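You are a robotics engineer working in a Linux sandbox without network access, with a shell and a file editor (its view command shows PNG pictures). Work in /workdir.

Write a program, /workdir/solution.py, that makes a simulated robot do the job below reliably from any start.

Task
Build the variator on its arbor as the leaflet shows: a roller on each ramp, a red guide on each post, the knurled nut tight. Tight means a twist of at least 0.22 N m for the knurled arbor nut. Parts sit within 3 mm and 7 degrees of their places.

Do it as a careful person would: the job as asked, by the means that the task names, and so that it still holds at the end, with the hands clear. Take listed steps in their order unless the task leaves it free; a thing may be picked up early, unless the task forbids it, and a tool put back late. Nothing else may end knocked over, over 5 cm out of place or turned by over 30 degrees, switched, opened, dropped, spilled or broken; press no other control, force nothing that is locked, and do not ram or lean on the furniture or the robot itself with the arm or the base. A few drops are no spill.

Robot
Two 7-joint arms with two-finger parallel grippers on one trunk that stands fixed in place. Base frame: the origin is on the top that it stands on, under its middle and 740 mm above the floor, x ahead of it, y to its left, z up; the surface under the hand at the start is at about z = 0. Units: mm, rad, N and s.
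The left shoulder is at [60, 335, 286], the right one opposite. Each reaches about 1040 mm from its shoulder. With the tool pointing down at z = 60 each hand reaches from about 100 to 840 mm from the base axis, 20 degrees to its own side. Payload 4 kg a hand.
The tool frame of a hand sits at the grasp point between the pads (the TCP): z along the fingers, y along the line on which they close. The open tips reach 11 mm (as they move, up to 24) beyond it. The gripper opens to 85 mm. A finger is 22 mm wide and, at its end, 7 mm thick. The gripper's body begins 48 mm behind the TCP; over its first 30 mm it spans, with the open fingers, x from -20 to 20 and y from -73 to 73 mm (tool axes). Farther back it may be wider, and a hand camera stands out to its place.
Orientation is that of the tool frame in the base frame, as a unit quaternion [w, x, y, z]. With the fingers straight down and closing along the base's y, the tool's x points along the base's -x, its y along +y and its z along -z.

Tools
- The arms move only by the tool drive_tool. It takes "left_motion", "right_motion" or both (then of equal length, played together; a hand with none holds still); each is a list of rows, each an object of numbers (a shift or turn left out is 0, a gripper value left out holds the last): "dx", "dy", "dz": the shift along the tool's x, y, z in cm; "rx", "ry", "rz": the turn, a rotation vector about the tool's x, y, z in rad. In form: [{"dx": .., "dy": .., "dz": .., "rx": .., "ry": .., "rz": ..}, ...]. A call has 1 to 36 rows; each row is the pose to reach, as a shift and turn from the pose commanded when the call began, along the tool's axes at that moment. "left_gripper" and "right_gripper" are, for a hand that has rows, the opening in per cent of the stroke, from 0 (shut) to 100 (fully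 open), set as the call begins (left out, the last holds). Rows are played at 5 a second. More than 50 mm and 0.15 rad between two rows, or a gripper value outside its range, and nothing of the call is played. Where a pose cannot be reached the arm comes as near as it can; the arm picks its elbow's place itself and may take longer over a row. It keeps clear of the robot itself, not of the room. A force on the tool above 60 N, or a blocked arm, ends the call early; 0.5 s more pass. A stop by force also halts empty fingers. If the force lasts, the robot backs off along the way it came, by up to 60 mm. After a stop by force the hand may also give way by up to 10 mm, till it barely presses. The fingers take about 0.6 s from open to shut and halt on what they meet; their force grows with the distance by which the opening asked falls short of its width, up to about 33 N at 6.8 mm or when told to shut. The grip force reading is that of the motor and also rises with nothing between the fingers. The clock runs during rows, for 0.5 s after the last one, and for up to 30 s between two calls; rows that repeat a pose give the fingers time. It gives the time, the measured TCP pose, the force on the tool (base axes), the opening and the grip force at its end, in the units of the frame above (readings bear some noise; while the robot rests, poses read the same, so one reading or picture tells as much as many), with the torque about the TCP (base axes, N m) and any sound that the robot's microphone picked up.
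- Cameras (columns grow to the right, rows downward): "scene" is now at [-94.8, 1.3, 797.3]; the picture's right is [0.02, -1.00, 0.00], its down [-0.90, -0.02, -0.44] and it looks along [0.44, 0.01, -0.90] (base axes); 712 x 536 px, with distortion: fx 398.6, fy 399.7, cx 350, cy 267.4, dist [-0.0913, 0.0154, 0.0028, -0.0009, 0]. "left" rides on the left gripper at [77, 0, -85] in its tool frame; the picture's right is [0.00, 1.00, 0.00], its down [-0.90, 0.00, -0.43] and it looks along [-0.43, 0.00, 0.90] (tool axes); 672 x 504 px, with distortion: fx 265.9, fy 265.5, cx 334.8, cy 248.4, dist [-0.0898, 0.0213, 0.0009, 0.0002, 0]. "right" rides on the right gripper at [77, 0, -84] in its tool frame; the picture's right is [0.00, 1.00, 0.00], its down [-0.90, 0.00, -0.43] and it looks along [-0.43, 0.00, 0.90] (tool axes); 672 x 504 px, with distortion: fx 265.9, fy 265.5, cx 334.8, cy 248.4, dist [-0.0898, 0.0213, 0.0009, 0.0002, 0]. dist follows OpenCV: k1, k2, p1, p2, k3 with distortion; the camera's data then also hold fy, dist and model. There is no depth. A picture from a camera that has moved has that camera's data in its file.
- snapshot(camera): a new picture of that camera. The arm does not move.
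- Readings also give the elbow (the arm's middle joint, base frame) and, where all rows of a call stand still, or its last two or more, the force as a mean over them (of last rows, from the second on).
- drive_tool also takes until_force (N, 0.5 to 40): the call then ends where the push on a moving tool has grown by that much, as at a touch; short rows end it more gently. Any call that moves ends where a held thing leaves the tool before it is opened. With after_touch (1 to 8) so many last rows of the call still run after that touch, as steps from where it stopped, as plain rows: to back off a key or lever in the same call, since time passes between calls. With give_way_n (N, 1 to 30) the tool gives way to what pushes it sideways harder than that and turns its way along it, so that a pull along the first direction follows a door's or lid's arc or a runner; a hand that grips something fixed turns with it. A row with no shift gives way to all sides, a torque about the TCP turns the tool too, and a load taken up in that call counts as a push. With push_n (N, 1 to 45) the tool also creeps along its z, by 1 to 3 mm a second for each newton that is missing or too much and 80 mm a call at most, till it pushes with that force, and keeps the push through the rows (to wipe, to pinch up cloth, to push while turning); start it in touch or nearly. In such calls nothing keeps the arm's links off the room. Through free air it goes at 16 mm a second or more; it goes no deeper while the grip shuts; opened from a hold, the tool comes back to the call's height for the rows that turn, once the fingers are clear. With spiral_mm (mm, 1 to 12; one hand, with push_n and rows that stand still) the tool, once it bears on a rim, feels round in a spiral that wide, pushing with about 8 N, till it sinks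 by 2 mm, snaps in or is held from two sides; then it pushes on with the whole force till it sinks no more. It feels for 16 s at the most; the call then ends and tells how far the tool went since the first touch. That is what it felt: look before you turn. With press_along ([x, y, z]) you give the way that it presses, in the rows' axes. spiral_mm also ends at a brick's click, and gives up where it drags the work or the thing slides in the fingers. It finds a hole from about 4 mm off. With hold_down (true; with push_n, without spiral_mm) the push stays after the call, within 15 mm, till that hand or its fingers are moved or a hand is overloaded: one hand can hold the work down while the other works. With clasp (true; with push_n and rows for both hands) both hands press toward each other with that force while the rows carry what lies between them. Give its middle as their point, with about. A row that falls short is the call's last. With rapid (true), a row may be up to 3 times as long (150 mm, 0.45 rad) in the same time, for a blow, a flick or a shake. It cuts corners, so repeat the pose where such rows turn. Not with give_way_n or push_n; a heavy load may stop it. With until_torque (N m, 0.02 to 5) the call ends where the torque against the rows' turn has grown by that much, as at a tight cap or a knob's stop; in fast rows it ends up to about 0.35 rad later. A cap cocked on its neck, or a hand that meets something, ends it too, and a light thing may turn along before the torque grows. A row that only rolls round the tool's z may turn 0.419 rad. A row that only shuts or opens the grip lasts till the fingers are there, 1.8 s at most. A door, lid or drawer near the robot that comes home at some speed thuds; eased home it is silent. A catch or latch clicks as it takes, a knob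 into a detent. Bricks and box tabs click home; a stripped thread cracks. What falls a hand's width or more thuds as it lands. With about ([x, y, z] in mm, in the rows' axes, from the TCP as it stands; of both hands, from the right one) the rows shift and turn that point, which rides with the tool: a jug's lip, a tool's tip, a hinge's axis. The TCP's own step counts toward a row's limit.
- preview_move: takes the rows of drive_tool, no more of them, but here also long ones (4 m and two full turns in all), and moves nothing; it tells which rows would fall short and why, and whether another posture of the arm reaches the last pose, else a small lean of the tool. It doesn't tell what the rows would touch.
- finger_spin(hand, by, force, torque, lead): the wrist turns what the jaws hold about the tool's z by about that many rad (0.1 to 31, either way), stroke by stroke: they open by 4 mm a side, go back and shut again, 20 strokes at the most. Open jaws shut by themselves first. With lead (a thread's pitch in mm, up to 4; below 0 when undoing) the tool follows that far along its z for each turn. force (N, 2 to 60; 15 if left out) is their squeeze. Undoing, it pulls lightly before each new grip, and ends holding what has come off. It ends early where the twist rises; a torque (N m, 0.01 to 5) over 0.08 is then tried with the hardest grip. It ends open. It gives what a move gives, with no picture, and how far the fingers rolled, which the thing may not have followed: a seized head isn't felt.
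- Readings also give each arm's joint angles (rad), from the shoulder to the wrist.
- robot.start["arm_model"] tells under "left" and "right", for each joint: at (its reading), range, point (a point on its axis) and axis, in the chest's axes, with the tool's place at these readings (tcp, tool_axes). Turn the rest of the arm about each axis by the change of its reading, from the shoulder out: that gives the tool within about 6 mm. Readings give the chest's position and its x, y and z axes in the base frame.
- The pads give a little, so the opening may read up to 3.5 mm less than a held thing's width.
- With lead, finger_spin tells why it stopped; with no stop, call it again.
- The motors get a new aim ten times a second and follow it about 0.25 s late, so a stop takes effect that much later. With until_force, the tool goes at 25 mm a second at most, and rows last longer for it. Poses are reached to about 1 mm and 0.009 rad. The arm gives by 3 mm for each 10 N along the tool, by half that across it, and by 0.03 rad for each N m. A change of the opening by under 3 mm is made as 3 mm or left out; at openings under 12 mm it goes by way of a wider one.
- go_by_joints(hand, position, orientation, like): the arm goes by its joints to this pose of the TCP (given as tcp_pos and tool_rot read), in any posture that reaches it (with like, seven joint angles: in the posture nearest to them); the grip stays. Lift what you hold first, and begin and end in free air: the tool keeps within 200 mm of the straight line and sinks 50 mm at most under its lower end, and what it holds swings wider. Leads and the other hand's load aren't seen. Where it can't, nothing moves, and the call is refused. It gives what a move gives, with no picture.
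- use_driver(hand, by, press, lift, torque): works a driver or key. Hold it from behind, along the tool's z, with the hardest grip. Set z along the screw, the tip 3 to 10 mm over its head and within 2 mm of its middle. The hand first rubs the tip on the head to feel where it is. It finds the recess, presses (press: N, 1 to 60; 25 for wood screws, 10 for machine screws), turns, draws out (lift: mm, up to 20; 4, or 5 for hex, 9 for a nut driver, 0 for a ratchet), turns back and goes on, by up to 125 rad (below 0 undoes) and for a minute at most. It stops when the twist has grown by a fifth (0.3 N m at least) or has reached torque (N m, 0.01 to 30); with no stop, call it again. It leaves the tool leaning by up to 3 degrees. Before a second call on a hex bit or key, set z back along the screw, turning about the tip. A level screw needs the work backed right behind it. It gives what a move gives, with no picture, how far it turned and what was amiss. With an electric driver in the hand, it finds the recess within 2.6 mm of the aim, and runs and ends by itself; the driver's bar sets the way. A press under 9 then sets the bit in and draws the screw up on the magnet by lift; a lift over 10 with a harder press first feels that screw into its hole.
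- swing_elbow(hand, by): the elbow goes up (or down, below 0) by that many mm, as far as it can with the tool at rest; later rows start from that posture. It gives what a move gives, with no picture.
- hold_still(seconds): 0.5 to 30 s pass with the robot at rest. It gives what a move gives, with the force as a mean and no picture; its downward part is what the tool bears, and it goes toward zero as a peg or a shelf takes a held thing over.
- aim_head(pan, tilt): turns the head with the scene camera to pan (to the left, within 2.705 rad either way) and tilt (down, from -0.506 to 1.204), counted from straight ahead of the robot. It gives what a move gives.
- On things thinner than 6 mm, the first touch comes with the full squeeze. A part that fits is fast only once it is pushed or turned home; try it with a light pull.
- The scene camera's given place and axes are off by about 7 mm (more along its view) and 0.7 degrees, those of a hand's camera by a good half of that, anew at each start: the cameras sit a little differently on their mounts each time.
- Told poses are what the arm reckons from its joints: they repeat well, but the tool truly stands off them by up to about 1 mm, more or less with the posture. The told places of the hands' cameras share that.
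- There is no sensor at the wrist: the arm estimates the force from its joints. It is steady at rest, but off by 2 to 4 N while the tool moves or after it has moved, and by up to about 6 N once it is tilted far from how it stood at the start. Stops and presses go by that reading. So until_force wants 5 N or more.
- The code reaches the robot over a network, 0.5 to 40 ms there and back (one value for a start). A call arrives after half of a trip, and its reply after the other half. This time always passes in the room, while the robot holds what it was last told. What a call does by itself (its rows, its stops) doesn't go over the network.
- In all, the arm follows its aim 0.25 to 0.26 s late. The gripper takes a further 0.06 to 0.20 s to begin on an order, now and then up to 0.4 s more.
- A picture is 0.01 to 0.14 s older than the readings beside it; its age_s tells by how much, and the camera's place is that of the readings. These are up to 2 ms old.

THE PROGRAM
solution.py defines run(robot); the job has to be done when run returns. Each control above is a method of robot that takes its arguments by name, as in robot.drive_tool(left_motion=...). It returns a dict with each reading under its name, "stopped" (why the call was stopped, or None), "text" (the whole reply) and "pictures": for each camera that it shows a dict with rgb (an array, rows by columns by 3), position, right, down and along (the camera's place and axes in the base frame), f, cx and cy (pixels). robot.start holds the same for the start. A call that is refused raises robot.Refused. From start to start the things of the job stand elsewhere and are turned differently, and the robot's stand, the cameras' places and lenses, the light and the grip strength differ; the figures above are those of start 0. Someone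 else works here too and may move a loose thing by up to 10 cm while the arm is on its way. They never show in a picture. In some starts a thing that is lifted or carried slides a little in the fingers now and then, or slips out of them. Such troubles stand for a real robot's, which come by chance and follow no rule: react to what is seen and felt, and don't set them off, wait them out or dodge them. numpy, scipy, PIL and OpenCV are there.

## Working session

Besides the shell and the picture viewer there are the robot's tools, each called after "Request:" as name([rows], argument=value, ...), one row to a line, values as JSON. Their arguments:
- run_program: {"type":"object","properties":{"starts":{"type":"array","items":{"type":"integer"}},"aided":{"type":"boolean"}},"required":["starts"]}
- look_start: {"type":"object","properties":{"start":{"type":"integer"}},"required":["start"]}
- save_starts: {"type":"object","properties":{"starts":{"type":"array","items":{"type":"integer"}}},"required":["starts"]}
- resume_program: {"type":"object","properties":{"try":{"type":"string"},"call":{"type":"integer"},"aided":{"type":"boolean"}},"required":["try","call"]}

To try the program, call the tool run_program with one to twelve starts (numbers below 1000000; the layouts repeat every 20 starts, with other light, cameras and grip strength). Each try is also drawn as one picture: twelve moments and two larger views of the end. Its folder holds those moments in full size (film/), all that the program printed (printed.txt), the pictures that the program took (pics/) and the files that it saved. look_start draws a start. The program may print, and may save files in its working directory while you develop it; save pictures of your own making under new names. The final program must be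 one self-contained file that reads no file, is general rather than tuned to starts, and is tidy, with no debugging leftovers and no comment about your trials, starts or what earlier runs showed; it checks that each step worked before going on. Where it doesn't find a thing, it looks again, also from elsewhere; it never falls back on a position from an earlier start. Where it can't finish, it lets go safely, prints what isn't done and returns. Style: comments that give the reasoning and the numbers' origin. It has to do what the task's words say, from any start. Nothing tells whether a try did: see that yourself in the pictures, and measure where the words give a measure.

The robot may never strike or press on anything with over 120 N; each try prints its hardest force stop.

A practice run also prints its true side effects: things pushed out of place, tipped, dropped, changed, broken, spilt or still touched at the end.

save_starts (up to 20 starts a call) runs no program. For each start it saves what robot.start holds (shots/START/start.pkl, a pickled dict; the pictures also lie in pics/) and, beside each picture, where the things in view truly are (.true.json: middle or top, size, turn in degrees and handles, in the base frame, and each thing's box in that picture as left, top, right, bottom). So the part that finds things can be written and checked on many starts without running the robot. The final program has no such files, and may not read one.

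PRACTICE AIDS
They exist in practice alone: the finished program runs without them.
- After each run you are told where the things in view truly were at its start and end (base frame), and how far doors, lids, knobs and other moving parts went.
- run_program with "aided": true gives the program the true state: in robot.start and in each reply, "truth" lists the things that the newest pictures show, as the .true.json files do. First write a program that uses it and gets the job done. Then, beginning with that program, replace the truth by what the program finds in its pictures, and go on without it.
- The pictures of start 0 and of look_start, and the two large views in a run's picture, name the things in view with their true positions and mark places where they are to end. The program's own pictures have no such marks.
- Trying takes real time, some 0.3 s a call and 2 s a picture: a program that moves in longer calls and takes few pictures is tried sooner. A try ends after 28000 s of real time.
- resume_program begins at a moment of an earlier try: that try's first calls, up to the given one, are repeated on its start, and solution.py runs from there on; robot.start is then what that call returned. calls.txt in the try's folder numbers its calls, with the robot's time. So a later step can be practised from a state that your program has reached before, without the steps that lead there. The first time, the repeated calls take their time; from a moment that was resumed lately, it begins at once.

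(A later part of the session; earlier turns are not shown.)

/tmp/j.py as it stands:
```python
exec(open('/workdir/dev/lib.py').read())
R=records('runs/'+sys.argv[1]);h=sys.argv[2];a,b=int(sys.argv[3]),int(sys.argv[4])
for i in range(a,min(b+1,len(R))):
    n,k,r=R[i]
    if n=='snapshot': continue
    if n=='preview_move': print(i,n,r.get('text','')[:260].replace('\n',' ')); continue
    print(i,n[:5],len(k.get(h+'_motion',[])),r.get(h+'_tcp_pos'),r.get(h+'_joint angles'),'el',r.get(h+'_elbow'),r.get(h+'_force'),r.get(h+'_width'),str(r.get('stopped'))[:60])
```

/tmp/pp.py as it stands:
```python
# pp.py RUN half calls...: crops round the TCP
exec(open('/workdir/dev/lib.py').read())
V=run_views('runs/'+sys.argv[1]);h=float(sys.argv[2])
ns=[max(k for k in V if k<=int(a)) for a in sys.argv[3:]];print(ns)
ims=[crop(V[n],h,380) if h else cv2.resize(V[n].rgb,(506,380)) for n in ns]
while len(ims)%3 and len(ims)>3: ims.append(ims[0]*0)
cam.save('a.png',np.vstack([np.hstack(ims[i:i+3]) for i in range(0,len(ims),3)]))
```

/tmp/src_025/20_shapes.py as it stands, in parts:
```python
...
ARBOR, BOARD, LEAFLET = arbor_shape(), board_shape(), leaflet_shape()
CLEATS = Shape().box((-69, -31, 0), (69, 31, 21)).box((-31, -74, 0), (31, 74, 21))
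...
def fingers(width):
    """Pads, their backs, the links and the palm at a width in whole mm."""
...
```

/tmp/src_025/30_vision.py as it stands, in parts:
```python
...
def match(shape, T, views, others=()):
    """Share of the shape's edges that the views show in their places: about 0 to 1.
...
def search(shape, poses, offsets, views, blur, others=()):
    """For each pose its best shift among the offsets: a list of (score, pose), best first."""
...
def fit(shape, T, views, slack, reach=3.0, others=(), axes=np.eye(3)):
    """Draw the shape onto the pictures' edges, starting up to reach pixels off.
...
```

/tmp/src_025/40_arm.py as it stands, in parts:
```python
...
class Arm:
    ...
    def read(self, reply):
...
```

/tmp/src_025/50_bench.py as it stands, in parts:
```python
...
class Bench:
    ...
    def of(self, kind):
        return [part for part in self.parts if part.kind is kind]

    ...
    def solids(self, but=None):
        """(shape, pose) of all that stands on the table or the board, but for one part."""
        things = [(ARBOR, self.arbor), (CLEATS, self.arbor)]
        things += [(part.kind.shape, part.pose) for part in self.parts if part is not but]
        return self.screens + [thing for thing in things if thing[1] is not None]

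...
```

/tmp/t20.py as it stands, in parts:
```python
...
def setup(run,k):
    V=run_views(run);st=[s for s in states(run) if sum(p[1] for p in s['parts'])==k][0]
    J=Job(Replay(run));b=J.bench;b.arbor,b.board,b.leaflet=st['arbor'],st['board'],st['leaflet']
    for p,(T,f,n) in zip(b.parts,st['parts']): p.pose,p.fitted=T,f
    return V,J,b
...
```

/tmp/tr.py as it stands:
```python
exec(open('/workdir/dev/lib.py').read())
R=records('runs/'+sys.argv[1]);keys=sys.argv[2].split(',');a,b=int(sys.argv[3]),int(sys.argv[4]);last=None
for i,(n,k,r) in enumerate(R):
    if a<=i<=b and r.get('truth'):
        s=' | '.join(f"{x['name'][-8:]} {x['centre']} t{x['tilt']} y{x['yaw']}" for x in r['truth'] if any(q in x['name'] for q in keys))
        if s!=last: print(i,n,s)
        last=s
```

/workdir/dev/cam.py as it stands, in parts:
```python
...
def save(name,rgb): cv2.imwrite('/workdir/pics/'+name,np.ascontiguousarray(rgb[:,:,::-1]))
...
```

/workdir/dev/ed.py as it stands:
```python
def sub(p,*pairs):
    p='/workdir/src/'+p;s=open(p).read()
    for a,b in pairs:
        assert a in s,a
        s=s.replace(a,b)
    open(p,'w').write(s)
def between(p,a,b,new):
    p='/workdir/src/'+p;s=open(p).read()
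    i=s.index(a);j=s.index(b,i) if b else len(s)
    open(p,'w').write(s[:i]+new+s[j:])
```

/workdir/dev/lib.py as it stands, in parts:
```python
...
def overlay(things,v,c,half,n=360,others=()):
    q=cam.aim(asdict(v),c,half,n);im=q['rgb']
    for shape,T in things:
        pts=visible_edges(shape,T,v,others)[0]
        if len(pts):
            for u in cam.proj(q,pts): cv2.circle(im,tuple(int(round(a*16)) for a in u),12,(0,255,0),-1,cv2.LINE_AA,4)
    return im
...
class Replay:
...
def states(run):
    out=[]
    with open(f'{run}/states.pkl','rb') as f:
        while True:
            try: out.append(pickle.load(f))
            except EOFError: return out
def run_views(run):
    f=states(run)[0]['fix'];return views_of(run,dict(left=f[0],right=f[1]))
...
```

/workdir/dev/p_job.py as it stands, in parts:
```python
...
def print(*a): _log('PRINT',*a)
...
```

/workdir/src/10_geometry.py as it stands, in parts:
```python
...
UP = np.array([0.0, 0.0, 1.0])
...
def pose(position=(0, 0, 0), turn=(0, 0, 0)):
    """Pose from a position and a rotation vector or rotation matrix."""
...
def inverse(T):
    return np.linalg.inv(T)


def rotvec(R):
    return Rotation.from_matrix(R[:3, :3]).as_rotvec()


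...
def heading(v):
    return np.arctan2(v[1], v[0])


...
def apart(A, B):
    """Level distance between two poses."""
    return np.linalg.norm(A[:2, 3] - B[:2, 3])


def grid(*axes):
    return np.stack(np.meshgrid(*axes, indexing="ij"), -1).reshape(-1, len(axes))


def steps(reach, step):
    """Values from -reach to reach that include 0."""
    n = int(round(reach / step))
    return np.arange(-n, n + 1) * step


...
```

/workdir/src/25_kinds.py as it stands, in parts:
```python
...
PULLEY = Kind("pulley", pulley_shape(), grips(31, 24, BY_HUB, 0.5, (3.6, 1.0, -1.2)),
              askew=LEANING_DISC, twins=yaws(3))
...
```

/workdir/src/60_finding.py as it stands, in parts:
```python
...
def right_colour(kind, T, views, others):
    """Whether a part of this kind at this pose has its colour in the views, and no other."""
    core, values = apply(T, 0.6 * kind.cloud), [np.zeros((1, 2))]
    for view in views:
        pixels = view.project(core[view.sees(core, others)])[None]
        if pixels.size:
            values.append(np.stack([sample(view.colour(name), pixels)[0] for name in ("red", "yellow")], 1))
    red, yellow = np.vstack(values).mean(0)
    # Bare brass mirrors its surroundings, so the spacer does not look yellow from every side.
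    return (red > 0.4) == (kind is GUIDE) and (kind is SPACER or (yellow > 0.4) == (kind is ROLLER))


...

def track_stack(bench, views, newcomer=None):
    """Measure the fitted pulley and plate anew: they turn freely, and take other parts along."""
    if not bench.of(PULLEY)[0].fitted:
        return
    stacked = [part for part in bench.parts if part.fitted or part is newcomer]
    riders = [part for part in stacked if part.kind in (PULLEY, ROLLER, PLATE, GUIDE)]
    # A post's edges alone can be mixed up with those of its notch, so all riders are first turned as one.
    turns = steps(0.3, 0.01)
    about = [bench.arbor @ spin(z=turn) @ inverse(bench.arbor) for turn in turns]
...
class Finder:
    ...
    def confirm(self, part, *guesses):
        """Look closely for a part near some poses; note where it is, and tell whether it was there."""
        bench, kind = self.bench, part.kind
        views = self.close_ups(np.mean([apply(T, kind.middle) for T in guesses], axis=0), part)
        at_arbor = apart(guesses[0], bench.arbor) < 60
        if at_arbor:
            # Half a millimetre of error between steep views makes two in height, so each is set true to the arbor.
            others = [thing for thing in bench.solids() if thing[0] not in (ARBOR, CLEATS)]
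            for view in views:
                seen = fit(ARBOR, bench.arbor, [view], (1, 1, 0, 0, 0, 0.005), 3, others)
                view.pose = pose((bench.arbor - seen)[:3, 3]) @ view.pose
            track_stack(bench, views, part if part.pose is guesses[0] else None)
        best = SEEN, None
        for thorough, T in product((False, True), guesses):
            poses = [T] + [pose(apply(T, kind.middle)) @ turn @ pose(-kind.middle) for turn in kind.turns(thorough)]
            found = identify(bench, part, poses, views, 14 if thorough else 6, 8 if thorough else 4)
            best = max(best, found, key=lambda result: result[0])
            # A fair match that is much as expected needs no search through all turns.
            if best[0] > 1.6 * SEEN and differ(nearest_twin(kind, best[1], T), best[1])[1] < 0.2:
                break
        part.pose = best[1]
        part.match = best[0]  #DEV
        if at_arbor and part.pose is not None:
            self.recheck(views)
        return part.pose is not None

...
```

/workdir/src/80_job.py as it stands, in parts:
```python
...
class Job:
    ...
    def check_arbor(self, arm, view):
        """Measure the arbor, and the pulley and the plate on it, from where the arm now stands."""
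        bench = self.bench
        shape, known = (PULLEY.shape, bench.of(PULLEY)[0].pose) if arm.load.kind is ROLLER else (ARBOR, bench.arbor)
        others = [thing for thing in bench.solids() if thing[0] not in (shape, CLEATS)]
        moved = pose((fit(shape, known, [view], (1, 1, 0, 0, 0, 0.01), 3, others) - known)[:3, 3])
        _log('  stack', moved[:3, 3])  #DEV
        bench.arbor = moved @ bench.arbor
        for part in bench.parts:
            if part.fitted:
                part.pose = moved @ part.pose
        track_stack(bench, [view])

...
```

```bash
cd /workdir; for s in 121 128 131 137; do echo == $s; grep -E "FOUND spacer|hover|  grip|stop:|plan " runs/027_start$s/log.txt | sed 's/  */ /g; s/stopped in row//; s/; the commanded.*//' | cut -c1-150 | sed -n '5,13p'; done; cat > /tmp/pc.py <<'EOF'
# pc.py half RUN:call:x,y,z ... crops round a point
exec(open('/workdir/dev/lib.py').read())
h=float(sys.argv[1]);ims=[];C={}
for a in sys.argv[2:]:
    r,n,c=a.split(':')
    if r not in C: C={r:run_views('runs/'+r)}
    V=C[r];n=max(k for k in V if k<=int(n));ims.append(overlay([],V[n],np.array(eval(c),float),h,330))
while len(ims)%4 and len(ims)>4: ims.append(ims[0]*0)
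cam.save('a.png',np.vstack([np.hstack(ims[i:i+4]) for i in range(0,len(ims),4)]))
EOF
for s in 121 128 131 137; do python /tmp/tr.py 027_start$s spacer 111 140 | head -3; done
```

```text
== 121
[131 167s] FOUND spacer [360.02 90.08 78.98] tilt 8 yaw 61.0 m 0.31 true-est [-69.02 148.92 -63.98] tilt 0 yaw -45.0
[131 167s] plan right cost 1.6 span 36 seat rise 2.25 lean 0.14 [-0. -0. 19.32]
[135 173s] hover [-0.47 0.66 0. ] score -0.00
[145 180s] FOUND spacer [360.29 90.25 79.49] tilt 0 yaw 77.5 m 0.29 true-est [-69.29 148.75 -64.49] tilt 0 yaw -45.0
[145 180s] plan right cost 1.3 span 36 seat rise 2.25 lean 0.00 [-0. -0. 19.32]
[149 186s] hover [-0.01 0.44 0. ] score 0.12
[168 197s] FOUND spacer [360.14 89.97 78.52] tilt 8 yaw 70.8 m 0.32 true-est [-69.14 149.03 -63.52] tilt 0 yaw -45.0
[168 197s] plan right cost 1.8 span 36 seat rise 2.25 lean 0.14 [ 0. -0. 19.32]
[172 203s] hover [0.03 0.13 0. ] score -0.02
== 128
[122 166s] FOUND spacer [337.14 132.03 29.8 ] tilt 0 yaw 82.7 m 0.91 true-est [-0.14 -1.03 1.2 ] tilt 0 yaw -109.0
[122 166s] plan right cost 1.8 span 36 seat rise 0.0 lean 0.00 [ 0. -0. 23.82]
[126 170s] hover [-1.37 -1.19 0. ] score 0.83
[129 175s] grip [-0.37 0.66 2.48] width 0.0 36 [ 0. -0.4 5.7]
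[131 177s] stop: drive_tool  3 (right hand): the held thing left the tool
[140 182s] FOUND spacer [343.3 130.63 29.8 ] tilt 0 yaw -95.4 m 0.92 true-est [-0.3 -0.63 1.2 ] tilt 0 yaw -111.0
[140 182s] plan right cost 1.8 span 36 seat rise 0.0 lean 0.00 [ 0. 0. 23.82]
[144 186s] hover [-1.31 -0.98 0. ] score 0.82
[147 190s] grip [0.02 0.55 2.48] width 0.0 36 [-1.3 0. 5.4]
== 131
[131 169s] FOUND spacer [360.03 90.29 78.56] tilt 0 yaw 127.6 m 0.34 true-est [-41.03 51.71 -47.56] tilt 0 yaw -103.0
[131 169s] plan right cost 1.3 span 36 seat rise 2.25 lean 0.00 [ 0. -0. 19.32]
[135 174s] hover [ 0. -0.47 0. ] score 0.03
[145 180s] FOUND spacer [360.03 90.23 78.89] tilt 0 yaw -140.5 m 0.30 true-est [-41.03 51.77 -47.89] tilt 0 yaw -103.0
[145 180s] plan right cost 1.3 span 36 seat rise 2.25 lean 0.00 [ 0. -0. 19.32]
[149 184s] hover [ 0.05 -0.25 0. ] score 0.06
[159 190s] FOUND spacer [360.12 90.22 78.78] tilt 0 yaw -105.2 m 0.31 true-est [-41.12 51.78 -47.78] tilt 0 yaw -103.0
[159 190s] plan right cost 1.3 span 36 seat rise 2.25 lean 0.00 [ 0. -0. 19.32]
[163 194s] hover [ 0.1 -0.25 0. ] score -0.02
== 137
[131 165s] FOUND spacer [360.13 90.65 78.85] tilt 8 yaw 57.6 m 0.30 true-est [-67.13 104.35 -63.85] tilt 0 yaw -25.0
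[131 165s] plan right cost 1.5 span 36 seat rise 2.25 lean 0.14 [ 0. -0. 19.32]
[135 171s] hover [0.37 0.13 0. ] score -0.00
[145 177s] FOUND spacer [359.85 90.71 78.57] tilt 0 yaw -129.0 m 0.33 true-est [-66.85 104.29 -63.57] tilt 0 yaw -25.0
[145 177s] plan right cost 1.3 span 36 seat rise 2.25 lean 0.00 [ 0. 0. 19.32]
[149 180s] hover [ 0.29 -0.11 0. ] score 0.07
[159 187s] FOUND spacer [360.02 90.78 78.34] tilt 0 yaw -176.3 m 0.29 true-est [-67.02 104.22 -63.34] tilt 0 yaw -25.0
[159 187s] plan right cost 1.3 span 36 seat rise 2.25 lean 0.00 [ 0. 0. 19.32]
[163 190s] hover [-0.05 0.12 0. ] score 0.01
111 drive_tool s spacer [292.0, 240.0, 15.0] t1 y-46.0
112 drive_tool s spacer [291.0, 239.0, 15.0] t0 y-45.0
111 drive_tool s spacer [337.0, 131.0, 31.0] t0 y-109.0
129 drive_tool s spacer [343.0, 130.0, 30.0] t0 y-111.0
131 drive_tool s spacer [343.0, 130.0, 31.0] t0 y-111.0
111 drive_tool s spacer [319.0, 142.0, 31.0] t0 y-103.0
111 drive_tool s spacer [293.0, 195.0, 16.0] t3 y-26.0
112 drive_tool s spacer [293.0, 195.0, 15.0] t0 y-25.0
```

```bash
cd /workdir; cat > /tmp/st.py <<'EOF'
import re,glob,collections,numpy as np
G=collections.defaultdict(list);B=collections.defaultdict(list)
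for f in glob.glob('/workdir/runs/02[3-9]_*/log.txt'):
    for l in open(f):
        m=re.search(r'FOUND (.*?) \[(.*?)\].* m ([\d.]+) true-est \[(.*?)\]',l)
        if m:
            e=np.linalg.norm(np.array(m[4].split(),float));z=float(m[2].split()[2])
            (G if e<6 else B)[m[1]+(' seat' if z>50 else '')].append(float(m[3]))
for k in sorted(set(G)|set(B)):
    g=np.sort(G[k]);print(k,len(g),g[:6],'med',np.median(g) if len(g) else '','BAD',len(B[k]),sorted(set(B[k])))
EOF
python /tmp/st.py; grep -B4 -A1 -E "force on the tool (went|rose|was)|60" runs/027_start128/log.txt | grep -B4 -A1 "stop:.*N" | sed 's/  */ /g' | cut -c1-200 | head -24;  grep -B4 -A1 "stop:.* N" runs/027_start133/log.txt | sed 's/  */ /g' | cut -c1-200 | head; awk '/DROP nut/{f=1} f' runs/027_start131/log.txt | sed 's/  */ /g' | grep -v -E "pulley|plate|turn| re " | cut -c1-200 | head -16
```

```text
drive boss 46 [0.39 0.44 0.44 0.47 0.48 0.5 ] med 0.6 BAD 0 []
drive boss seat 38 [0.62 0.62 0.64 0.65 0.65 0.65] med 0.685 BAD 0 []
guide 154 [0.43 0.46 0.47 0.47 0.48 0.48] med 0.63 BAD 0 []
guide seat 95 [0.41 0.46 0.46 0.48 0.49 0.49] med 0.64 BAD 0 []
nut 45 [0.35 0.37 0.4  0.46 0.46 0.46] med 0.6 BAD 0 []
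nut seat 51 [0.29 0.51 0.55 0.55 0.55 0.56] med 0.61 BAD 0 []
pulley 36 [0.65 0.72 0.75 0.77 0.78 0.79] med 0.83 BAD 0 []
pulley seat 34 [0.79 0.79 0.79 0.8  0.81 0.81] med 0.83 BAD 0 []
ramp plate 35 [0.69 0.7  0.72 0.75 0.75 0.77] med 0.84 BAD 19 [0.69, 0.7, 0.71, 0.72]
ramp plate seat 33 [0.33 0.39 0.57 0.6  0.62 0.62] med 0.67 BAD 14 [0.3, 0.47, 0.48, 0.49, 0.5, 0.51, 0.52, 0.53, 0.54, 0.56]
roller 214 [0.47 0.48 0.52 0.52 0.53 0.54] med 0.62 BAD 0 []
roller seat 219 [0.43 0.44 0.45 0.46 0.46 0.47] med 0.55 BAD 0 []
spacer 73 [0.69 0.69 0.69 0.69 0.7  0.7 ] med 0.77 BAD 0 []
spacer seat 43 [0.74 0.75 0.78 0.8  0.81 0.81] med 0.84 BAD 23 [0.28, 0.29, 0.3, 0.31, 0.32, 0.33, 0.34]
washer 31 [0.73 0.74 0.74 0.76 0.77 0.77] med 0.8 BAD 0 []
washer seat 29 [0.7  0.74 0.75 0.75 0.75 0.76] med 0.79 BAD 0 []
[205 261s] PRINT the jaws shut to 0 mm on the spacer
[216 269s] FOUND spacer [357.24 131.13 29.8 ] tilt 0 yaw -40.1 m 0.89 true-est [-0.24 -1.13 1.2 ] tilt 0 yaw -111.0
[216 269s] plan left cost 2.6 span 36 seat rise 0.0 lean 0.00 [-8. -0. 23.82]
[220 275s] hover [-0.16 -0.74 0. ] score 0.81
[223 280s] stop: drive_tool stopped in row 1 (left hand): the force on the tool passed its limit at 60 N (the readings are from after the stop); the commanded pose is now the measured one
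[223 280s] grip [ 0.46 -0.41 2.78] width 0.0 36 [-0.1 1. 0.5]
--
[279 336s] PRINT Looking for the spacer all over the bench.
[333 415s] FOUND spacer [374.59 128.88 29.8 ] tilt 0 yaw -100.2 m 0.91 true-est [ 0.41 -0.88 1.2 ] tilt 0 yaw -116.0
[333 415s] plan left cost 2.8 span 36 seat rise 0.0 lean 0.00 [-4. 0. 23.82]
[341 432s] hover [0.24 0.32 0. ] score 0.66
[344 437s] stop: drive_tool stopped in row 1 (left hand): the force on the tool passed its limit at 60 N (the readings are from after the stop); the commanded pose is now the measured one
[344 437s] grip [0.18 0.94 2.98] width 0.0 36 [-1.6 -0.3 -0.5]
[581 716s] re 0.46 [-0.2 -0.37 -0.55]
[581 716s] FOUND roller [311.96 64.79 79.03] tilt 37 yaw -176.5 m 0.70 true-est [-0.96 0.21 0.97] tilt 141 yaw -132.0
[581 716s] seat off [ 1.02 -0.7 1.73] angle 53.4
[581 716s] PRINT no way was found to move the roller; dragging it
[585 728s] stop: drive_tool stopped in row 8 (left hand): the force on the tool passed its limit at 60 N (the readings are from after the stop); the commanded pose is now the measured one
[586 730s] poke [ -0. -12. 0.] [ 2.16 -13.66 -1.83] [1. 1.7 1.8]
[990 1172s] DROP nut share 0.94 [358.32 90.81 138. ] arbor [360.15 89.75]
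[992 1174s] PRINT the nut has slipped out of the fingers
[1011 1187s] FOUND nut [360.35 89.72 120.75] tilt 0 yaw 102.1 m 0.60 true-est [-1.35 1.28 -0.75] tilt 0 yaw -77.0
[1011 1187s] seat off [ 0.2 -0.03 8.25] angle 0.0
[1015 1192s] hover [-0.96 0.2 0. ] score 0.46
[1018 1196s] grip [0.11 0.08 0.42] width 32.8 34 [-1.2 0.7 -0.1]
[1019 1264s] undo [360.55 91.32 125.05] [-0.1 -0.9 -0.1] 49.6 None
[1020 1326s] undo [360.03 91.83 128.25] [ 0. -1.6 -1.1] 49.6 None
[1021 1378s] stop: finger_spin the grip shut on nothing
[1021 1378s] undo [360.08 92.57 134.35] [-1.4 -1.8 -1.3] 0.0 the grip shut on nothing
[1021 1378s] PRINT the nut did not come off
[1032 1387s] FOUND nut [360.37 89.72 121.58] tilt 0 yaw 157.4 m 0.62 true-est [-1.37 1.28 -1.58] tilt 0 yaw -73.0
[1032 1387s] seat off [ 0.22 -0.02 9.08] angle 0.0
[1036 1391s] hover [-0.47 0.42 0. ] score 0.50
[1039 1395s] grip [-0.2 0.15 -0.31] width 33.6 34 [ 0.4 -0.4 0.9]
[1040 1462s] undo [360.69 90.93 125.08] [1.4 0.2 0.1] 50.8 None
```

```bash
cd /workdir; python /tmp/tr.py 027_start133 weight,pulley 285 400 | cut -c1-400 | sed 's/r weight//g; s/\.0//g; s/drive_tool//' | awk -F'|' '{print $1 "|" $2}' | head -24; grep -E "poke|FOUND roller" runs/027_start133/log.txt | sed 's/  */ /g' | sed -n '5,16p' | cut -c1-140;  grep -E "FOUND roller|DROP |down|plan |seat off" runs/027_start123/log.txt | awk '/0.89/{f=1} f' | sed 's/  */ /g' | head -22 | cut -c1-140; python /tmp/pc.py 50 027_start133:291:310,75,80 027_start133:294:310,75,80 027_start133:297:310,75,80 027_start133:600:310,75,80 027_start123:391:370,80,80 027_start123:470:370,80,80 027_start135:646:420,120,30 027_start135:643:420,120,30
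```

```text
285  r pulley [309, 90, 78] t0 y-90 |  [315, 66, 141] t90 y-37 
286  r pulley [309, 90, 78] t0 y-90 |  [333, 77, 80] t144 y-144 
301  r pulley [310, 90, 78] t3 y-90 |  [334, 77, 79] t149 y-142 
302  r pulley [310, 90, 78] t3 y-91 |  [337, 74, 81] t143 y-156 
303  r pulley [309, 90, 78] t0 y-91 |  [332, 78, 80] t142 y-156 
316  r pulley [310, 90, 78] t2 y-91 |  [333, 77, 79] t145 y-153 
317  r pulley [310, 90, 78] t3 y-91 |  [338, 74, 81] t172 y-159 
318  r pulley [309, 91, 78] t0 y-92 |  [333, 76, 80] t147 y-158 
331  r pulley [310, 90, 78] t2 y-92 |  [334, 76, 79] t152 y-156 
332  r pulley [309, 91, 78] t0 y-91 |  [332, 83, 83] t180 y-151 
333  r pulley [309, 91, 78] t0 y-91 |  [331, 79, 80] t137 y-158 
346  r pulley [310, 90, 78] t2 y-91 |  [332, 78, 79] t143 y-154 
347  r pulley [309, 90, 78] t1 y-103 |  [328, 73, 79] t146 y-160 
348  r pulley [309, 90, 78] t0 y-105 |  [327, 73, 80] t143 y-161 
361  r pulley [309, 90, 78] t0 y-105 |  [327, 73, 80] t144 y-161 
362  r pulley [309, 90, 78] t0 y-105 |  [329, 72, 81] t164 y-152 
363  r pulley [309, 90, 78] t0 y-105 |  [328, 71, 80] t150 y-153 
377  r pulley [310, 89, 78] t0 y-121 |  [323, 67, 80] t147 y-165 
378  r pulley [310, 89, 78] t0 y-121 |  [323, 67, 80] t146 y-165 
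391  r pulley [310, 89, 78] t0 y-121 |  [323, 67, 80] t147 y-165 
392  r pulley [309, 90, 78] t0 y-131 |  [319, 64, 79] t142 y-177 
393  r pulley [309, 90, 78] t0 y-131 |  [319, 64, 80] t140 y-179 
[275 302s] FOUND roller [205.24 -39.57 21. ] tilt 90 yaw 178.1 m 0.56 true-est [-0.24 -0.43 0. ] tilt 90 yaw -90.0
[297 323s] FOUND roller [333.75 77.29 78.18] tilt 31 yaw -121.5 m 0.66 true-est [-0.75 -0.29 1.82] tilt 144 yaw -144.0
[302 338s] poke [ 8.49 -8.49 0. ] [ 8.53 -6. -0.08] [-1. 3.7 8.6]
[312 344s] FOUND roller [332.84 77.73 79.33] tilt 35 yaw -120.9 m 0.62 true-est [-0.84 0.27 0.67] tilt 142 yaw -156.0
[317 357s] poke [12. 0. 0.] [11.86 1.1 -4.18] [-1.1 2.5 4.3]
[327 363s] FOUND roller [333.5 76.68 79.35] tilt 36 yaw -121.5 m 0.64 true-est [-0.5 -0.68 0.65] tilt 147 yaw -158.0
[332 376s] poke [ 0. 12. 0.] [ 1.01 10.82 -3.21] [ 1.2 -2.6 3.1]
[342 382s] FOUND roller [331.74 78.66 79.27] tilt 40 yaw -120.5 m 0.60 true-est [-0.74 0.34 0.73] tilt 137 yaw -158.0
[347 395s] poke [-8.49 -8.49 0. ] [-7.03 -7.47 -3.3 ] [1.7 3.5 6.3]
[357 402s] FOUND roller [327.76 73.32 80.62] tilt 41 yaw -125.2 m 0.56 true-est [-0.76 -0.32 -0.62] tilt 143 yaw -161.0
[362 416s] poke [8.49 8.49 0. ] [ 8.82 8.16 -4.3 ] [ 0. -0.2 3.7]
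[372 422s] FOUND roller [328.63 72.25 80.73] tilt 38 yaw -125.1 m 0.56 true-est [-0.63 -1.25 -0.73] tilt 150 yaw -153.0
[337 379s] FOUND roller [449.94 223.81 20.89] tilt 90 yaw 114.6 m 0.60 true-est [-0.94 0.19 0.11] tilt 90 yaw -154.0
[337 379s] plan left cost 2.5 span 14 seat rise 5.25 lean 0.00 [-4. -0. 28.68]
[351 398s] down False [ 0.81 -0.48 -0.65] [-0.2 -1.2 2.7]
[363 407s] FOUND roller [337.6 102.44 77.3 ] tilt 90 yaw -114.2 m 0.45 true-est [-0.6 -0.44 -0.3 ] tilt 90 yaw 151.0
[363 407s] seat off [ 1.22 -1.03 -0. ] angle 3.4
[372 414s] FOUND roller [ 311.23 -150.48 21. ] tilt 90 yaw 0.7 m 0.61 true-est [-1.23 0.48 0. ] tilt 90 yaw -90.0
[372 414s] plan left cost 2.5 span 14 seat rise 5.25 lean 0.00 [ 4. -0. 28.68]
[382 427s] DROP roller share 0.89 [381.56 73.25 140.21] arbor [358.84 91.41]
[394 435s] FOUND roller [380.75 79.85 77.3 ] tilt 90 yaw -117.4 m 0.51 true-est [ 1.25 -0.85 -0.3 ] tilt 90 yaw -29.0
[394 435s] seat off [-0.46 -0.18 -0. ] angle 0.1
[403 443s] FOUND roller [311.07 -95.33 21. ] tilt 90 yaw 179.2 m 0.63 true-est [-1.07 0.33 0. ] tilt 90 yaw -90.0
[403 443s] plan left cost 2.5 span 14 seat rise 5.25 lean 0.00 [-4. -0. 28.68]
[417 460s] down False [ 0.2 -0.57 2.69] [ 0.1 -0.2 7.5]
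[423 466s] down False [-0.12 -0.25 2.69] [-0.6 1. 10.7]
[429 470s] down False [ 0.7 -0.03 2.62] [-1.9 1.3 10.7]
[435 475s] down False [-0.11 0.61 2.53] [-0.7 1.7 8.6]
[441 480s] down False [-0.25 0.17 2.37] [-0.8 0.6 8.8]
[447 485s] down False [0.48 0.12 2.91] [1.1 3.4 9.6]
[453 490s] down False [0.25 0.2 2.73] [ 1.3 2.7 11.4]
[459 495s] down False [ 1.08 -0.76 2.67] [-0.6 1.5 10.5]
[469 506s] down False [-0.1 0.39 2.83] [0.2 3.1 7.7]
[475 511s] down False [-0.14 0.26 2.4 ] [0.1 2.4 9.4]
```

View /workdir/pics/a.png

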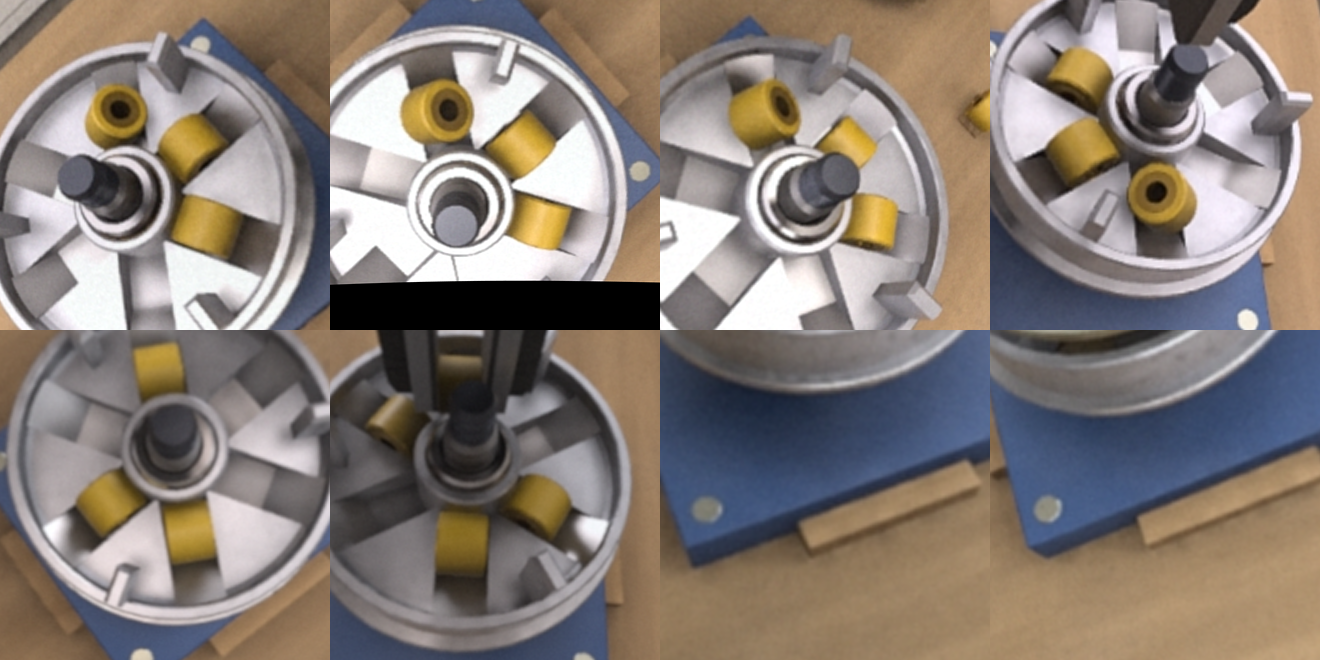

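```bash
cd /workdir; awk '/^\[403 /{f=1} f' runs/027_start123/log.txt | sed 's/  */ /g' | head -24 | cut -c1-140; python /tmp/tr.py 027_start123 weight,pulley 413 419 | sed 's/r weight//g; s/\.0//g; s/drive_tool//' | cut -c1-250; python /tmp/j.py 027_start123 left 414 418; python /tmp/pp.py 027_start123 40 414 418 420
```

```text
[403 443s] FOUND roller [311.07 -95.33 21. ] tilt 90 yaw 179.2 m 0.63 true-est [-1.07 0.33 0. ] tilt 90 yaw -90.0
[403 443s] plan left cost 2.5 span 14 seat rise 5.25 lean 0.00 [-4. -0. 28.68]
[407 446s] hover [-0.26 0.37 0. ] score 0.56
[410 450s] grip [-0.41 0.06 0.22] width 14.1 14 [0.1 0.5 3.6]
[411 452s] held true-est [-0.35 0.99 0.19] tilt 90 yaw -90.0 est tilt 90
[414 455s] alt 0.13 [ 2.5 0. -0.84] [ 0.01 18.01 -0.07]
[414 455s] alt 0.13 [ 2.92 0. -1.48] [ 0.01 24.02 -0.06]
[414 455s] alt 0.13 [ 2.08 0. -0.24] [ 0.02 12.01 -0.09]
[414 455s] load 0.09 [-0.34 0. -0.09] [ 0. 0. -0.01] w 14.1
[414 455s] held true-est [0.19 1.15 0.1 ] tilt 90 yaw -88.0 est tilt 90
[414 455s] stack [-0.43 0.1 0. ]
[414 455s] turn 2.9
[414 455s] pulley [-0.23 -0.05 0. ] 5.3 -> 5.7 deg true-est [ 1.8 -0.75 1. ] tilt 0 yaw -88.0
[414 455s] put seat [355.68 117.12 81.8 ] rise 4.5 lean 0.00
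[416 459s] pause [0.2 0.53 5.89]
[417 460s] down False [ 0.2 -0.57 2.69] [ 0.1 -0.2 7.5]
[420 462s] load 0.10 [ 0. -0. 0.01] [-0. 0. 0.04] w 14.1
[420 462s] held true-est [ 0.73 0.66 -0.2 ] tilt 90 yaw -84.0 est tilt 90
[420 462s] stack [-0.08 -0.14 0. ]
[420 462s] turn 0.0
[420 462s] pulley [-0.16 -0.18 0. ] 5.7 -> 7.2 deg true-est [ 2.04 -0.43 1. ] tilt 0 yaw -88.0
[422 464s] pause [-0.22 -0.15 6.09]
[423 466s] down False [-0.12 -0.25 2.69] [-0.6 1. 10.7]
[426 467s] load 0.09 [ 0.17 -0. 0.06] [ 0.01 0. -0.07] w 14.1
413  r pulley [360, 91, 78] t0 y-88 |  [197, 17, 9] t90 y-162 |  [255, -95, 21] t90 y-90 |  [337, 102, 77] t90 y151 |  [360, 66, 77] t90 y-88 |  [357, 117, 135] t90 y-88 |  [382, 79, 77] t90 y-29
415  r pulley [360, 91, 78] t0 y-88 |  [197, 17, 9] t90 y-162 |  [255, -95, 21] t90 y-90 |  [337, 102, 77] t90 y151 |  [360, 66, 77] t90 y-88 |  [355, 116, 133] t90 y-84 |  [382, 79, 77] t90 y-29
416  r pulley [360, 91, 78] t0 y-88 |  [197, 17, 9] t90 y-162 |  [255, -95, 21] t90 y-90 |  [337, 102, 77] t90 y151 |  [360, 66, 77] t90 y-88 |  [355, 117, 88] t90 y-84 |  [382, 79, 77] t90 y-29
417  r pulley [360, 91, 78] t0 y-88 |  [197, 17, 9] t90 y-162 |  [255, -95, 21] t90 y-90 |  [337, 102, 77] t90 y151 |  [360, 66, 77] t90 y-88 |  [355, 116, 85] t90 y-84 |  [382, 79, 77] t90 y-24
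419  r pulley [360, 91, 78] t0 y-88 |  [197, 17, 9] t90 y-162 |  [255, -95, 21] t90 y-90 |  [337, 102, 77] t90 y151 |  [360, 66, 77] t90 y-89 |  [355, 116, 96] t90 y-84 |  [382, 79, 77] t90 y-29
415 drive 5 [356.3, 112.3, 161.8] [0.344, 0.358, -0.37, 1.974, 0.173, 0.838, 0.665] el [198.9, 286.1, 680.9] [1.5, 0.4, 0.7] 14.1 None
416 drive 12 [356.3, 113.4, 116.5] [0.374, 0.443, -0.339, 2.039, 0.225, 0.695, 0.618] el [227.9, 270.0, 667.1] [1.2, 0.4, 0.4] 14.1 None
417 drive 4 [356.3, 112.3, 113.3] [0.379, 0.45, -0.333, 2.042, 0.227, 0.682, 0.607] el [229.9, 268.1, 666.1] [0.1, -0.2, 7.5] 14.1 None
[414, 418, 420]
```

View /workdir/pics/a.png

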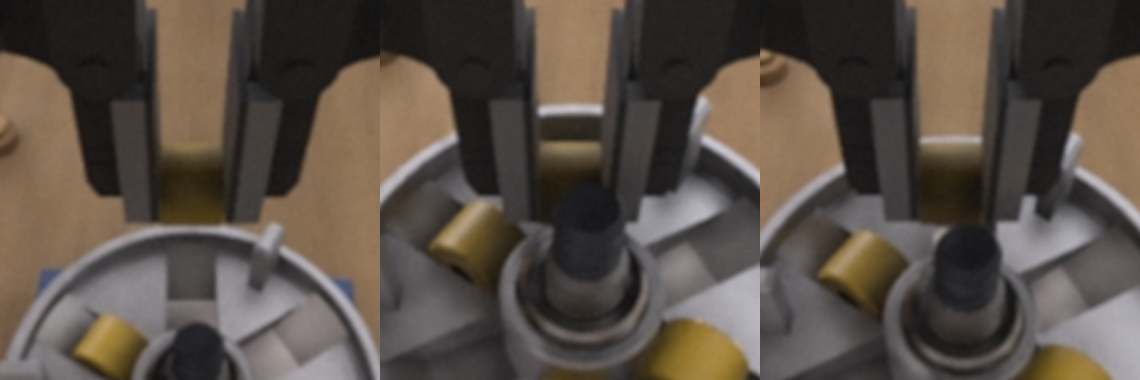

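```bash
cd /workdir; grep -E "  stack|  turn|  pulley" runs/027_start123/log.txt | sed 's/  */ /g; s/tilt 0 //' | awk 'NR>8 && NR<48' | cut -c1-110 | paste - - | cut -c1-210
cat > /tmp/t25.py <<'EOF'
__name__='x';exec(open('/tmp/t20.py').read())
V,J,b=setup('runs/027_start123',6);pu=b.of(PULLEY)[0]
print(pu.pose[:3,3],np.degrees(heading(pu.pose[:3,0])),b.arbor[:3,3])
v=V[414];ims=[]
for x,y,a in((358.2,91.75,5.7),(359.4,90.8,2)):
    T=pose((x,y,57),(0,0,np.radians(a)));ims.append(overlay([(PULLEY.shape,T)],v,T[:3,3]+20*UP,62,640,b.solids(pu)))
    print(match(PULLEY.shape,T,[v],b.solids(pu)))
    S=fit(PULLEY.shape,T,[v],(3,3,3,.03,.03,.1),3,b.solids(pu));print(S[:3,3],np.degrees(rotvec(S)),match(PULLEY.shape,S,[v],b.solids(pu)))
cam.save('a.png',np.hstack(ims))
EOF
python /tmp/t25.py
```

```text
[244 283s] pulley [0. 0. 0.] 0.2 -> 0.3 deg true-est [ 1.02 -1.72 1. ] yaw -90.0	[259 295s] turn 0.0
[259 295s] pulley [0.05 0.39 0. ] 0.3 -> 0.2 deg true-est [ 0.97 -2.11 1. ] yaw -90.0	[348 393s] stack [-0.14 -0.31 0. ]
[348 393s] turn 1.1	[348 393s] pulley [-0.06 -0.08 0. ] 1.4 -> 0.6 deg true-est [ 1.17 -1.73 1. ] yaw -90.0
[363 407s] turn 1.7	[363 407s] pulley [-0.11 0.08 0. ] 2.4 -> 2.4 deg true-est [ 1.29 -0.81 1. ] yaw -88.0
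[394 435s] turn 0.0	[394 435s] pulley [ 0.16 -0.12 0. ] 2.4 -> 2.4 deg true-est [ 1.13 -0.69 1. ] yaw -88.0
[414 455s] stack [-0.43 0.1 0. ]	[414 455s] turn 2.9
[414 455s] pulley [-0.23 -0.05 0. ] 5.3 -> 5.7 deg true-est [ 1.8 -0.75 1. ] yaw -88.0	[420 462s] stack [-0.08 -0.14 0. ]
[420 462s] turn 0.0	[420 462s] pulley [-0.16 -0.18 0. ] 5.7 -> 7.2 deg true-est [ 2.04 -0.43 1. ] yaw -88.0
[426 467s] stack [-0.23 -0.3 0. ]	[426 467s] turn -0.6
[426 467s] pulley [-0.09 -0.42 0. ] 6.6 -> 7.4 deg true-est [ 2.37 -0.71 1. ] yaw -88.0	[432 472s] stack [ 0.04 -0.05 0. ]
[432 472s] turn -0.6	[432 472s] pulley [ 0.01 -0.09 0. ] 6.8 -> 7.2 deg true-est [ 2.33 -0.58 1. ] yaw -88.0
[438 477s] stack [ 0.08 -0.12 0. ]	[438 477s] turn -0.6
[438 477s] pulley [ 0. -0.15 0. ] 6.6 -> 7.0 deg true-est [ 2.24 -0.31 1. ] yaw -88.0	[444 482s] stack [ 0.04 -0.03 0. ]
[444 482s] turn -0.6	[444 482s] pulley [ 0.01 -0.11 0. ] 6.4 -> 6.5 deg true-est [ 2.21 -0.18 1. ] yaw -88.0
[450 487s] stack [ 0.13 -0.29 0. ]	[450 487s] turn 0.0
[450 487s] pulley [-0.01 -0.18 0. ] 6.5 -> 7.0 deg true-est [2.08 0.29 1. ] yaw -88.0	[456 492s] stack [-0.08 0.01 0. ]
[456 492s] turn -1.1	[456 492s] pulley [ 0.04 -0.15 0. ] 5.9 -> 5.9 deg true-est [2.14 0.42 1. ] yaw -89.0
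[462 496s] stack [ 0.1 -0.04 0. ]	[462 496s] turn 0.0
[462 496s] pulley [ 0. -0.03 0. ] 5.9 -> 6.0 deg true-est [ 2.03 -0.51 1. ] yaw -89.0	[466 500s] stack [ 0.44 -0.31 0. ]
[466 500s] turn -0.6	
[358.87  91.69  57.  ] 2.431910035857318 [358.84  91.41   0.  ]
0.3968268519175785
[357.89  91.47  56.06] [0.29 1.17 6.41] 0.4162253212303418
0.42035266758993645
[361.36  90.39  57.04] [-0.26 -0.63  2.35] 0.7653426838054438
```

View /workdir/pics/a.png

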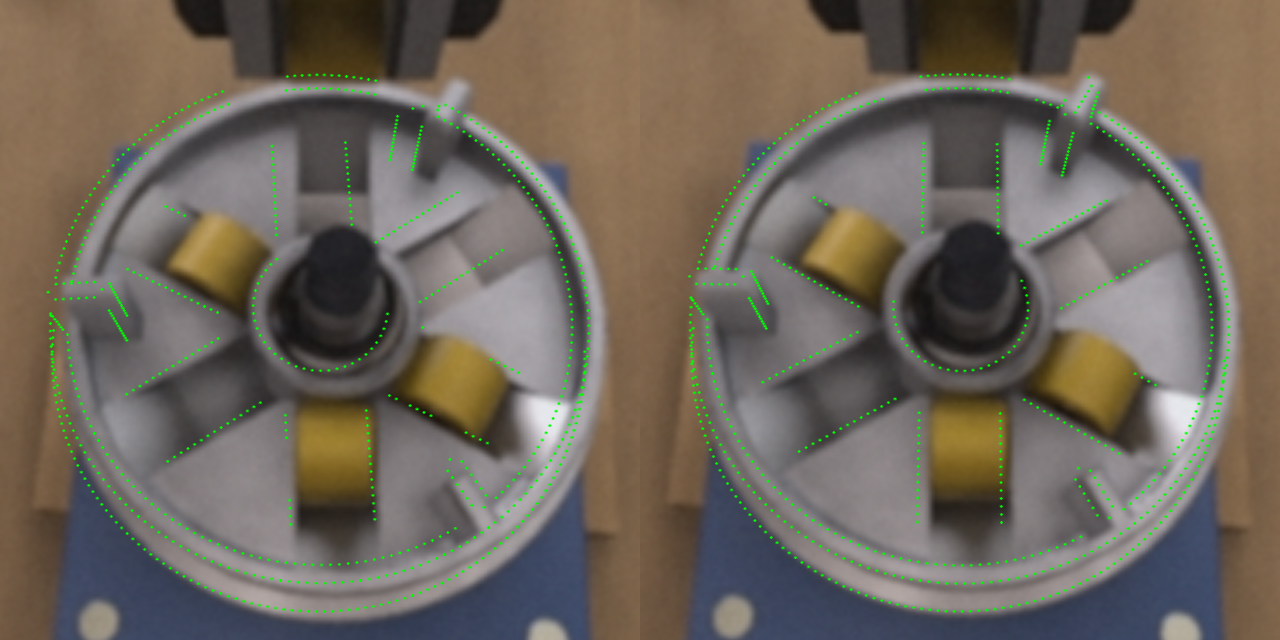

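```bash
cd /workdir; cat > /tmp/e5.py <<'EOF'
exec(open('/workdir/dev/ed.py').read())
sub('60_finding.py',
('''def track_stack(bench, views, newcomer=None):''','''def seen_beside(bench, shape, T, view):
    """The level shift by which a view shows the arbor or the pulley off its known pose.

    Between arms and postures that is up to 3 mm, as far as from one rim to the next; hence the search."""
    others, near = [thing for thing in bench.solids() if thing[0] not in (shape, CLEATS)], steps(4.5, 0.75)
    seen = search(shape, [T], grid(near, near, [0]), [view], 0.8, others)[0][1]
    return pose((fit(shape, seen, [view], (1, 1, 0, 0, 0, 0.01), 3, others) - T)[:3, 3])


def track_stack(bench, views, newcomer=None):'''),
('''            others = [thing for thing in bench.solids() if thing[0] not in (ARBOR, CLEATS)]
            for view in views:
                seen = fit(ARBOR, bench.arbor, [view], (1, 1, 0, 0, 0, 0.005), 3, others)
                view.pose = pose((bench.arbor - seen)[:3, 3]) @ view.pose
''','''            for view in views:
                view.pose = inverse(seen_beside(bench, ARBOR, bench.arbor, view)) @ view.pose
'''))
sub('80_job.py',
('''        others = [thing for thing in bench.solids() if thing[0] not in (shape, CLEATS)]
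        moved = pose((fit(shape, known, [view], (1, 1, 0, 0, 0, 0.01), 3, others) - known)[:3, 3])
''','''        moved = seen_beside(bench, shape, known, view)
'''))
EOF
python /tmp/e5.py
cat > /tmp/t26.py <<'EOF'
__name__='x';exec(open('/tmp/t20.py').read())
for run in sys.argv[1:]:
    V=run_views(run);S=states(run);J=Job(Replay(run));b=J.bench;rows=[]
    for st,nx in zip(S,S[1:]):
        b.arbor,b.board,b.leaflet=st['arbor'],st['board'],st['leaflet']
        for p,(T,f,n) in zip(b.parts,st['parts']): p.pose,p.fitted=T,f
        k=sum(p.fitted for p in b.parts)
        ns=[n for n in sorted(V) if st['n']<n<=nx['n'] and V[n].cam!='scene' and apart(V[n].hand[0][1],b.arbor)<110 and 135<V[n].hand[0][1][2,3]<260]
        for n in ns[:5]:
            v=V[n];aim=v.hand[0][0] is not fingers(85)
            shape,T=(PULLEY.shape,b.of(PULLEY)[0].pose) if aim and 3<=k<9 else (ARBOR,b.arbor)
            others=[t for t in b.solids() if t[0] not in(shape,CLEATS)]
            old=pose((fit(shape,T,[v],(1,1,0,0,0,.01),3,others)-T)[:3,3]);new=seen_beside(b,shape,T,v)
            d=np.linalg.norm((old-new)[:3,3]);rows.append((np.linalg.norm(new[:3,3]),d))
            if d>0.5: print(' ',run[-3:],n,'k',k,'aim' if aim else 'look',old[:2,3],new[:2,3],'m %.2f %.2f'%tuple(match(shape,M@T,[v],others) for M in(old,new)))
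    rows=np.array(rows);print(run,len(rows),'max shift %.1f'%rows[:,0].max(),'differ',(rows[:,1]>.5).sum(),flush=True)
EOF
(python /tmp/t26.py runs/025_start10? runs/027_start123 > /tmp/o1 2>&1 &  python /tmp/t26.py runs/025_start11? runs/027_start126 > /tmp/o2 2>&1; wait); cat /tmp/o1 /tmp/o2 | cut -c1-110 | head -70
```

```text
  100 383 k 7 look [0.18 0.22] [0.09 0.82] m 0.71 0.70
  100 424 k 8 look [-0.54  0.28] [-0.6 -0.9] m 0.70 0.72
  100 511 k 10 aim [ 0.37 -0.  ] [0.52 1.62] m 0.72 0.67
  100 683 k 14 look [ 0.2  -0.89] [-0.69 -0.92] m 0.71 0.71
runs/025_start100 59 max shift 1.7 differ 4
  101 301 k 5 look [-0.1  -0.12] [0.05 0.95] m 0.70 0.69
  101 494 k 10 look [0.55 0.38] [-1.12  0.36] m 0.66 0.70
runs/025_start101 61 max shift 1.3 differ 2
  104 297 k 4 look [0.17 0.41] [0.16 0.97] m 0.78 0.79
  104 405 k 7 look [-0.2   0.56] [-0.06  1.7 ] m 0.71 0.69
  104 575 k 10 look [0.08 0.19] [0.18 0.84] m 0.73 0.74
  104 668 k 13 aim [0.24 0.22] [0.78 0.19] m 0.71 0.70
  104 735 k 14 look [ 0.31 -0.47] [-0.89 -0.46] m 0.74 0.74
runs/025_start104 59 max shift 1.7 differ 5
  105 196 k 2 look [-0.45 -0.35] [ 1.09 -0.29] m 0.38 0.39
runs/025_start105 59 max shift 1.1 differ 1
  109 442 k 8 look [-0.3   0.39] [-0.17  0.94] m 0.70 0.70
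  109 448 k 8 look [ 0.61 -0.06] [-1.23 -0.01] m 0.67 0.73
  109 763 k 14 look [1.  0.1] [1.01 0.84] m 0.72 0.73
runs/025_start109 61 max shift 1.8 differ 3
  123 348 k 4 aim [-0.12 -0.33] [ 2.99 -1.76] m 0.47 0.79
  123 363 k 4 look [ 1.43 -1.01] [ 2.59 -1.41] m 0.65 0.69
  123 388 k 5 look [ 1.86 -1.14] [ 2.55 -1.11] m 0.70 0.72
  123 414 k 6 aim [-0.32 -0.08] [ 2.38 -1.26] m 0.32 0.77
  123 466 k 6 aim [-0.23  0.09] [ 2.81 -2.39] m 0.34 0.74
  123 518 k 6 aim [0.05 0.12] [ 2.82 -2.56] m 0.34 0.72
  123 570 k 6 aim [ 0.17 -0.02] [ 3.07 -2.66] m 0.36 0.72
  123 622 k 6 aim [ 0.3 -0.1] [ 3.01 -2.78] m 0.36 0.62
  123 1021 k 7 look [0.19 1.57] [-1.35  1.65] m 0.68 0.72
  123 1039 k 7 look [-0.42  1.11] [-0.84  2.25] m 0.70 0.74
  123 1208 k 10 look [-0.86  0.78] [-2.86  0.87] m 0.65 0.74
  123 1243 k 11 look [-0.1  -0.08] [-0.71 -0.16] m 0.75 0.74
  123 1391 k 14 look [ 2.14 -1.21] [ 2.89 -1.31] m 0.70 0.70
runs/027_start123 60 max shift 4.1 differ 13
  110 260 k 4 look [-0.04  0.4 ] [0.49 0.38] m 0.69 0.69
  110 330 k 6 look [-0.13  0.15] [0.49 0.21] m 0.74 0.75
  110 447 k 9 look [-0.05  0.06] [1.21 0.15] m 0.67 0.67
  110 571 k 11 look [0.05 0.01] [0.12 0.65] m 0.73 0.74
  110 747 k 14 look [-0.73  0.56] [-1.27  0.59] m 0.69 0.70
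runs/025_start110 60 max shift 1.4 differ 5
  112 196 k 2 look [0.19 0.16] [-1.01  0.23] m 0.38 0.38
  112 899 k 14 look [ 1.11 -0.32] [ 1.96 -0.33] m 0.74 0.74
runs/025_start112 61 max shift 2.0 differ 2
  114 443 k 9 aim [-0.11 -0.69] [-0.1  -1.36] m 0.62 0.62
runs/025_start114 60 max shift 1.4 differ 1
  116 181 k 2 aim [ 0.24 -0.22] [0.33 0.49] m 0.32 0.34
  116 190 k 2 look [ 0.15 -0.43] [0.35 0.65] m 0.40 0.39
  116 196 k 2 look [-0.05 -0.13] [ 1.28 -0.29] m 0.38 0.35
  116 304 k 5 look [ 0.3  -0.06] [-0.92  0.08] m 0.73 0.75
  116 435 k 9 aim [0.06 0.32] [0.66 0.31] m 0.61 0.62
  116 531 k 11 aim [-0.49 -0.39] [-0.83  0.3 ] m 0.75 0.76
  116 540 k 11 look [ 0.68 -0.51] [-0.92 -0.48] m 0.74 0.75
  116 624 k 13 aim [0.27 0.69] [0.85 0.72] m 0.71 0.72
  116 661 k 14 aim [ 0.24 -0.75] [ 0.86 -0.9 ] m 0.77 0.77
runs/025_start116 59 max shift 1.7 differ 9
runs/025_start118 37 max shift 1.5 differ 0
  126 409 k 7 look [0.6  0.06] [0.82 1.25] m 0.70 0.68
  126 525 k 10 look [-0.47  1.19] [-0.61  1.67] m 0.70 0.68
  126 528 k 10 look [0.73 0.69] [-1.25  0.65] m 0.69 0.73
  126 589 k 10 look [-0.16  1.2 ] [-0.19  1.97] m 0.68 0.67
  126 717 k 12 aim [-0.07 -0.52] [-0.68 -0.49] m 0.73 0.76
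  126 856 k 14 look [ 0.18 -1.34] [-0.39 -1.43] m 0.72 0.72
runs/027_start126 62 max shift 2.0 differ 6
```

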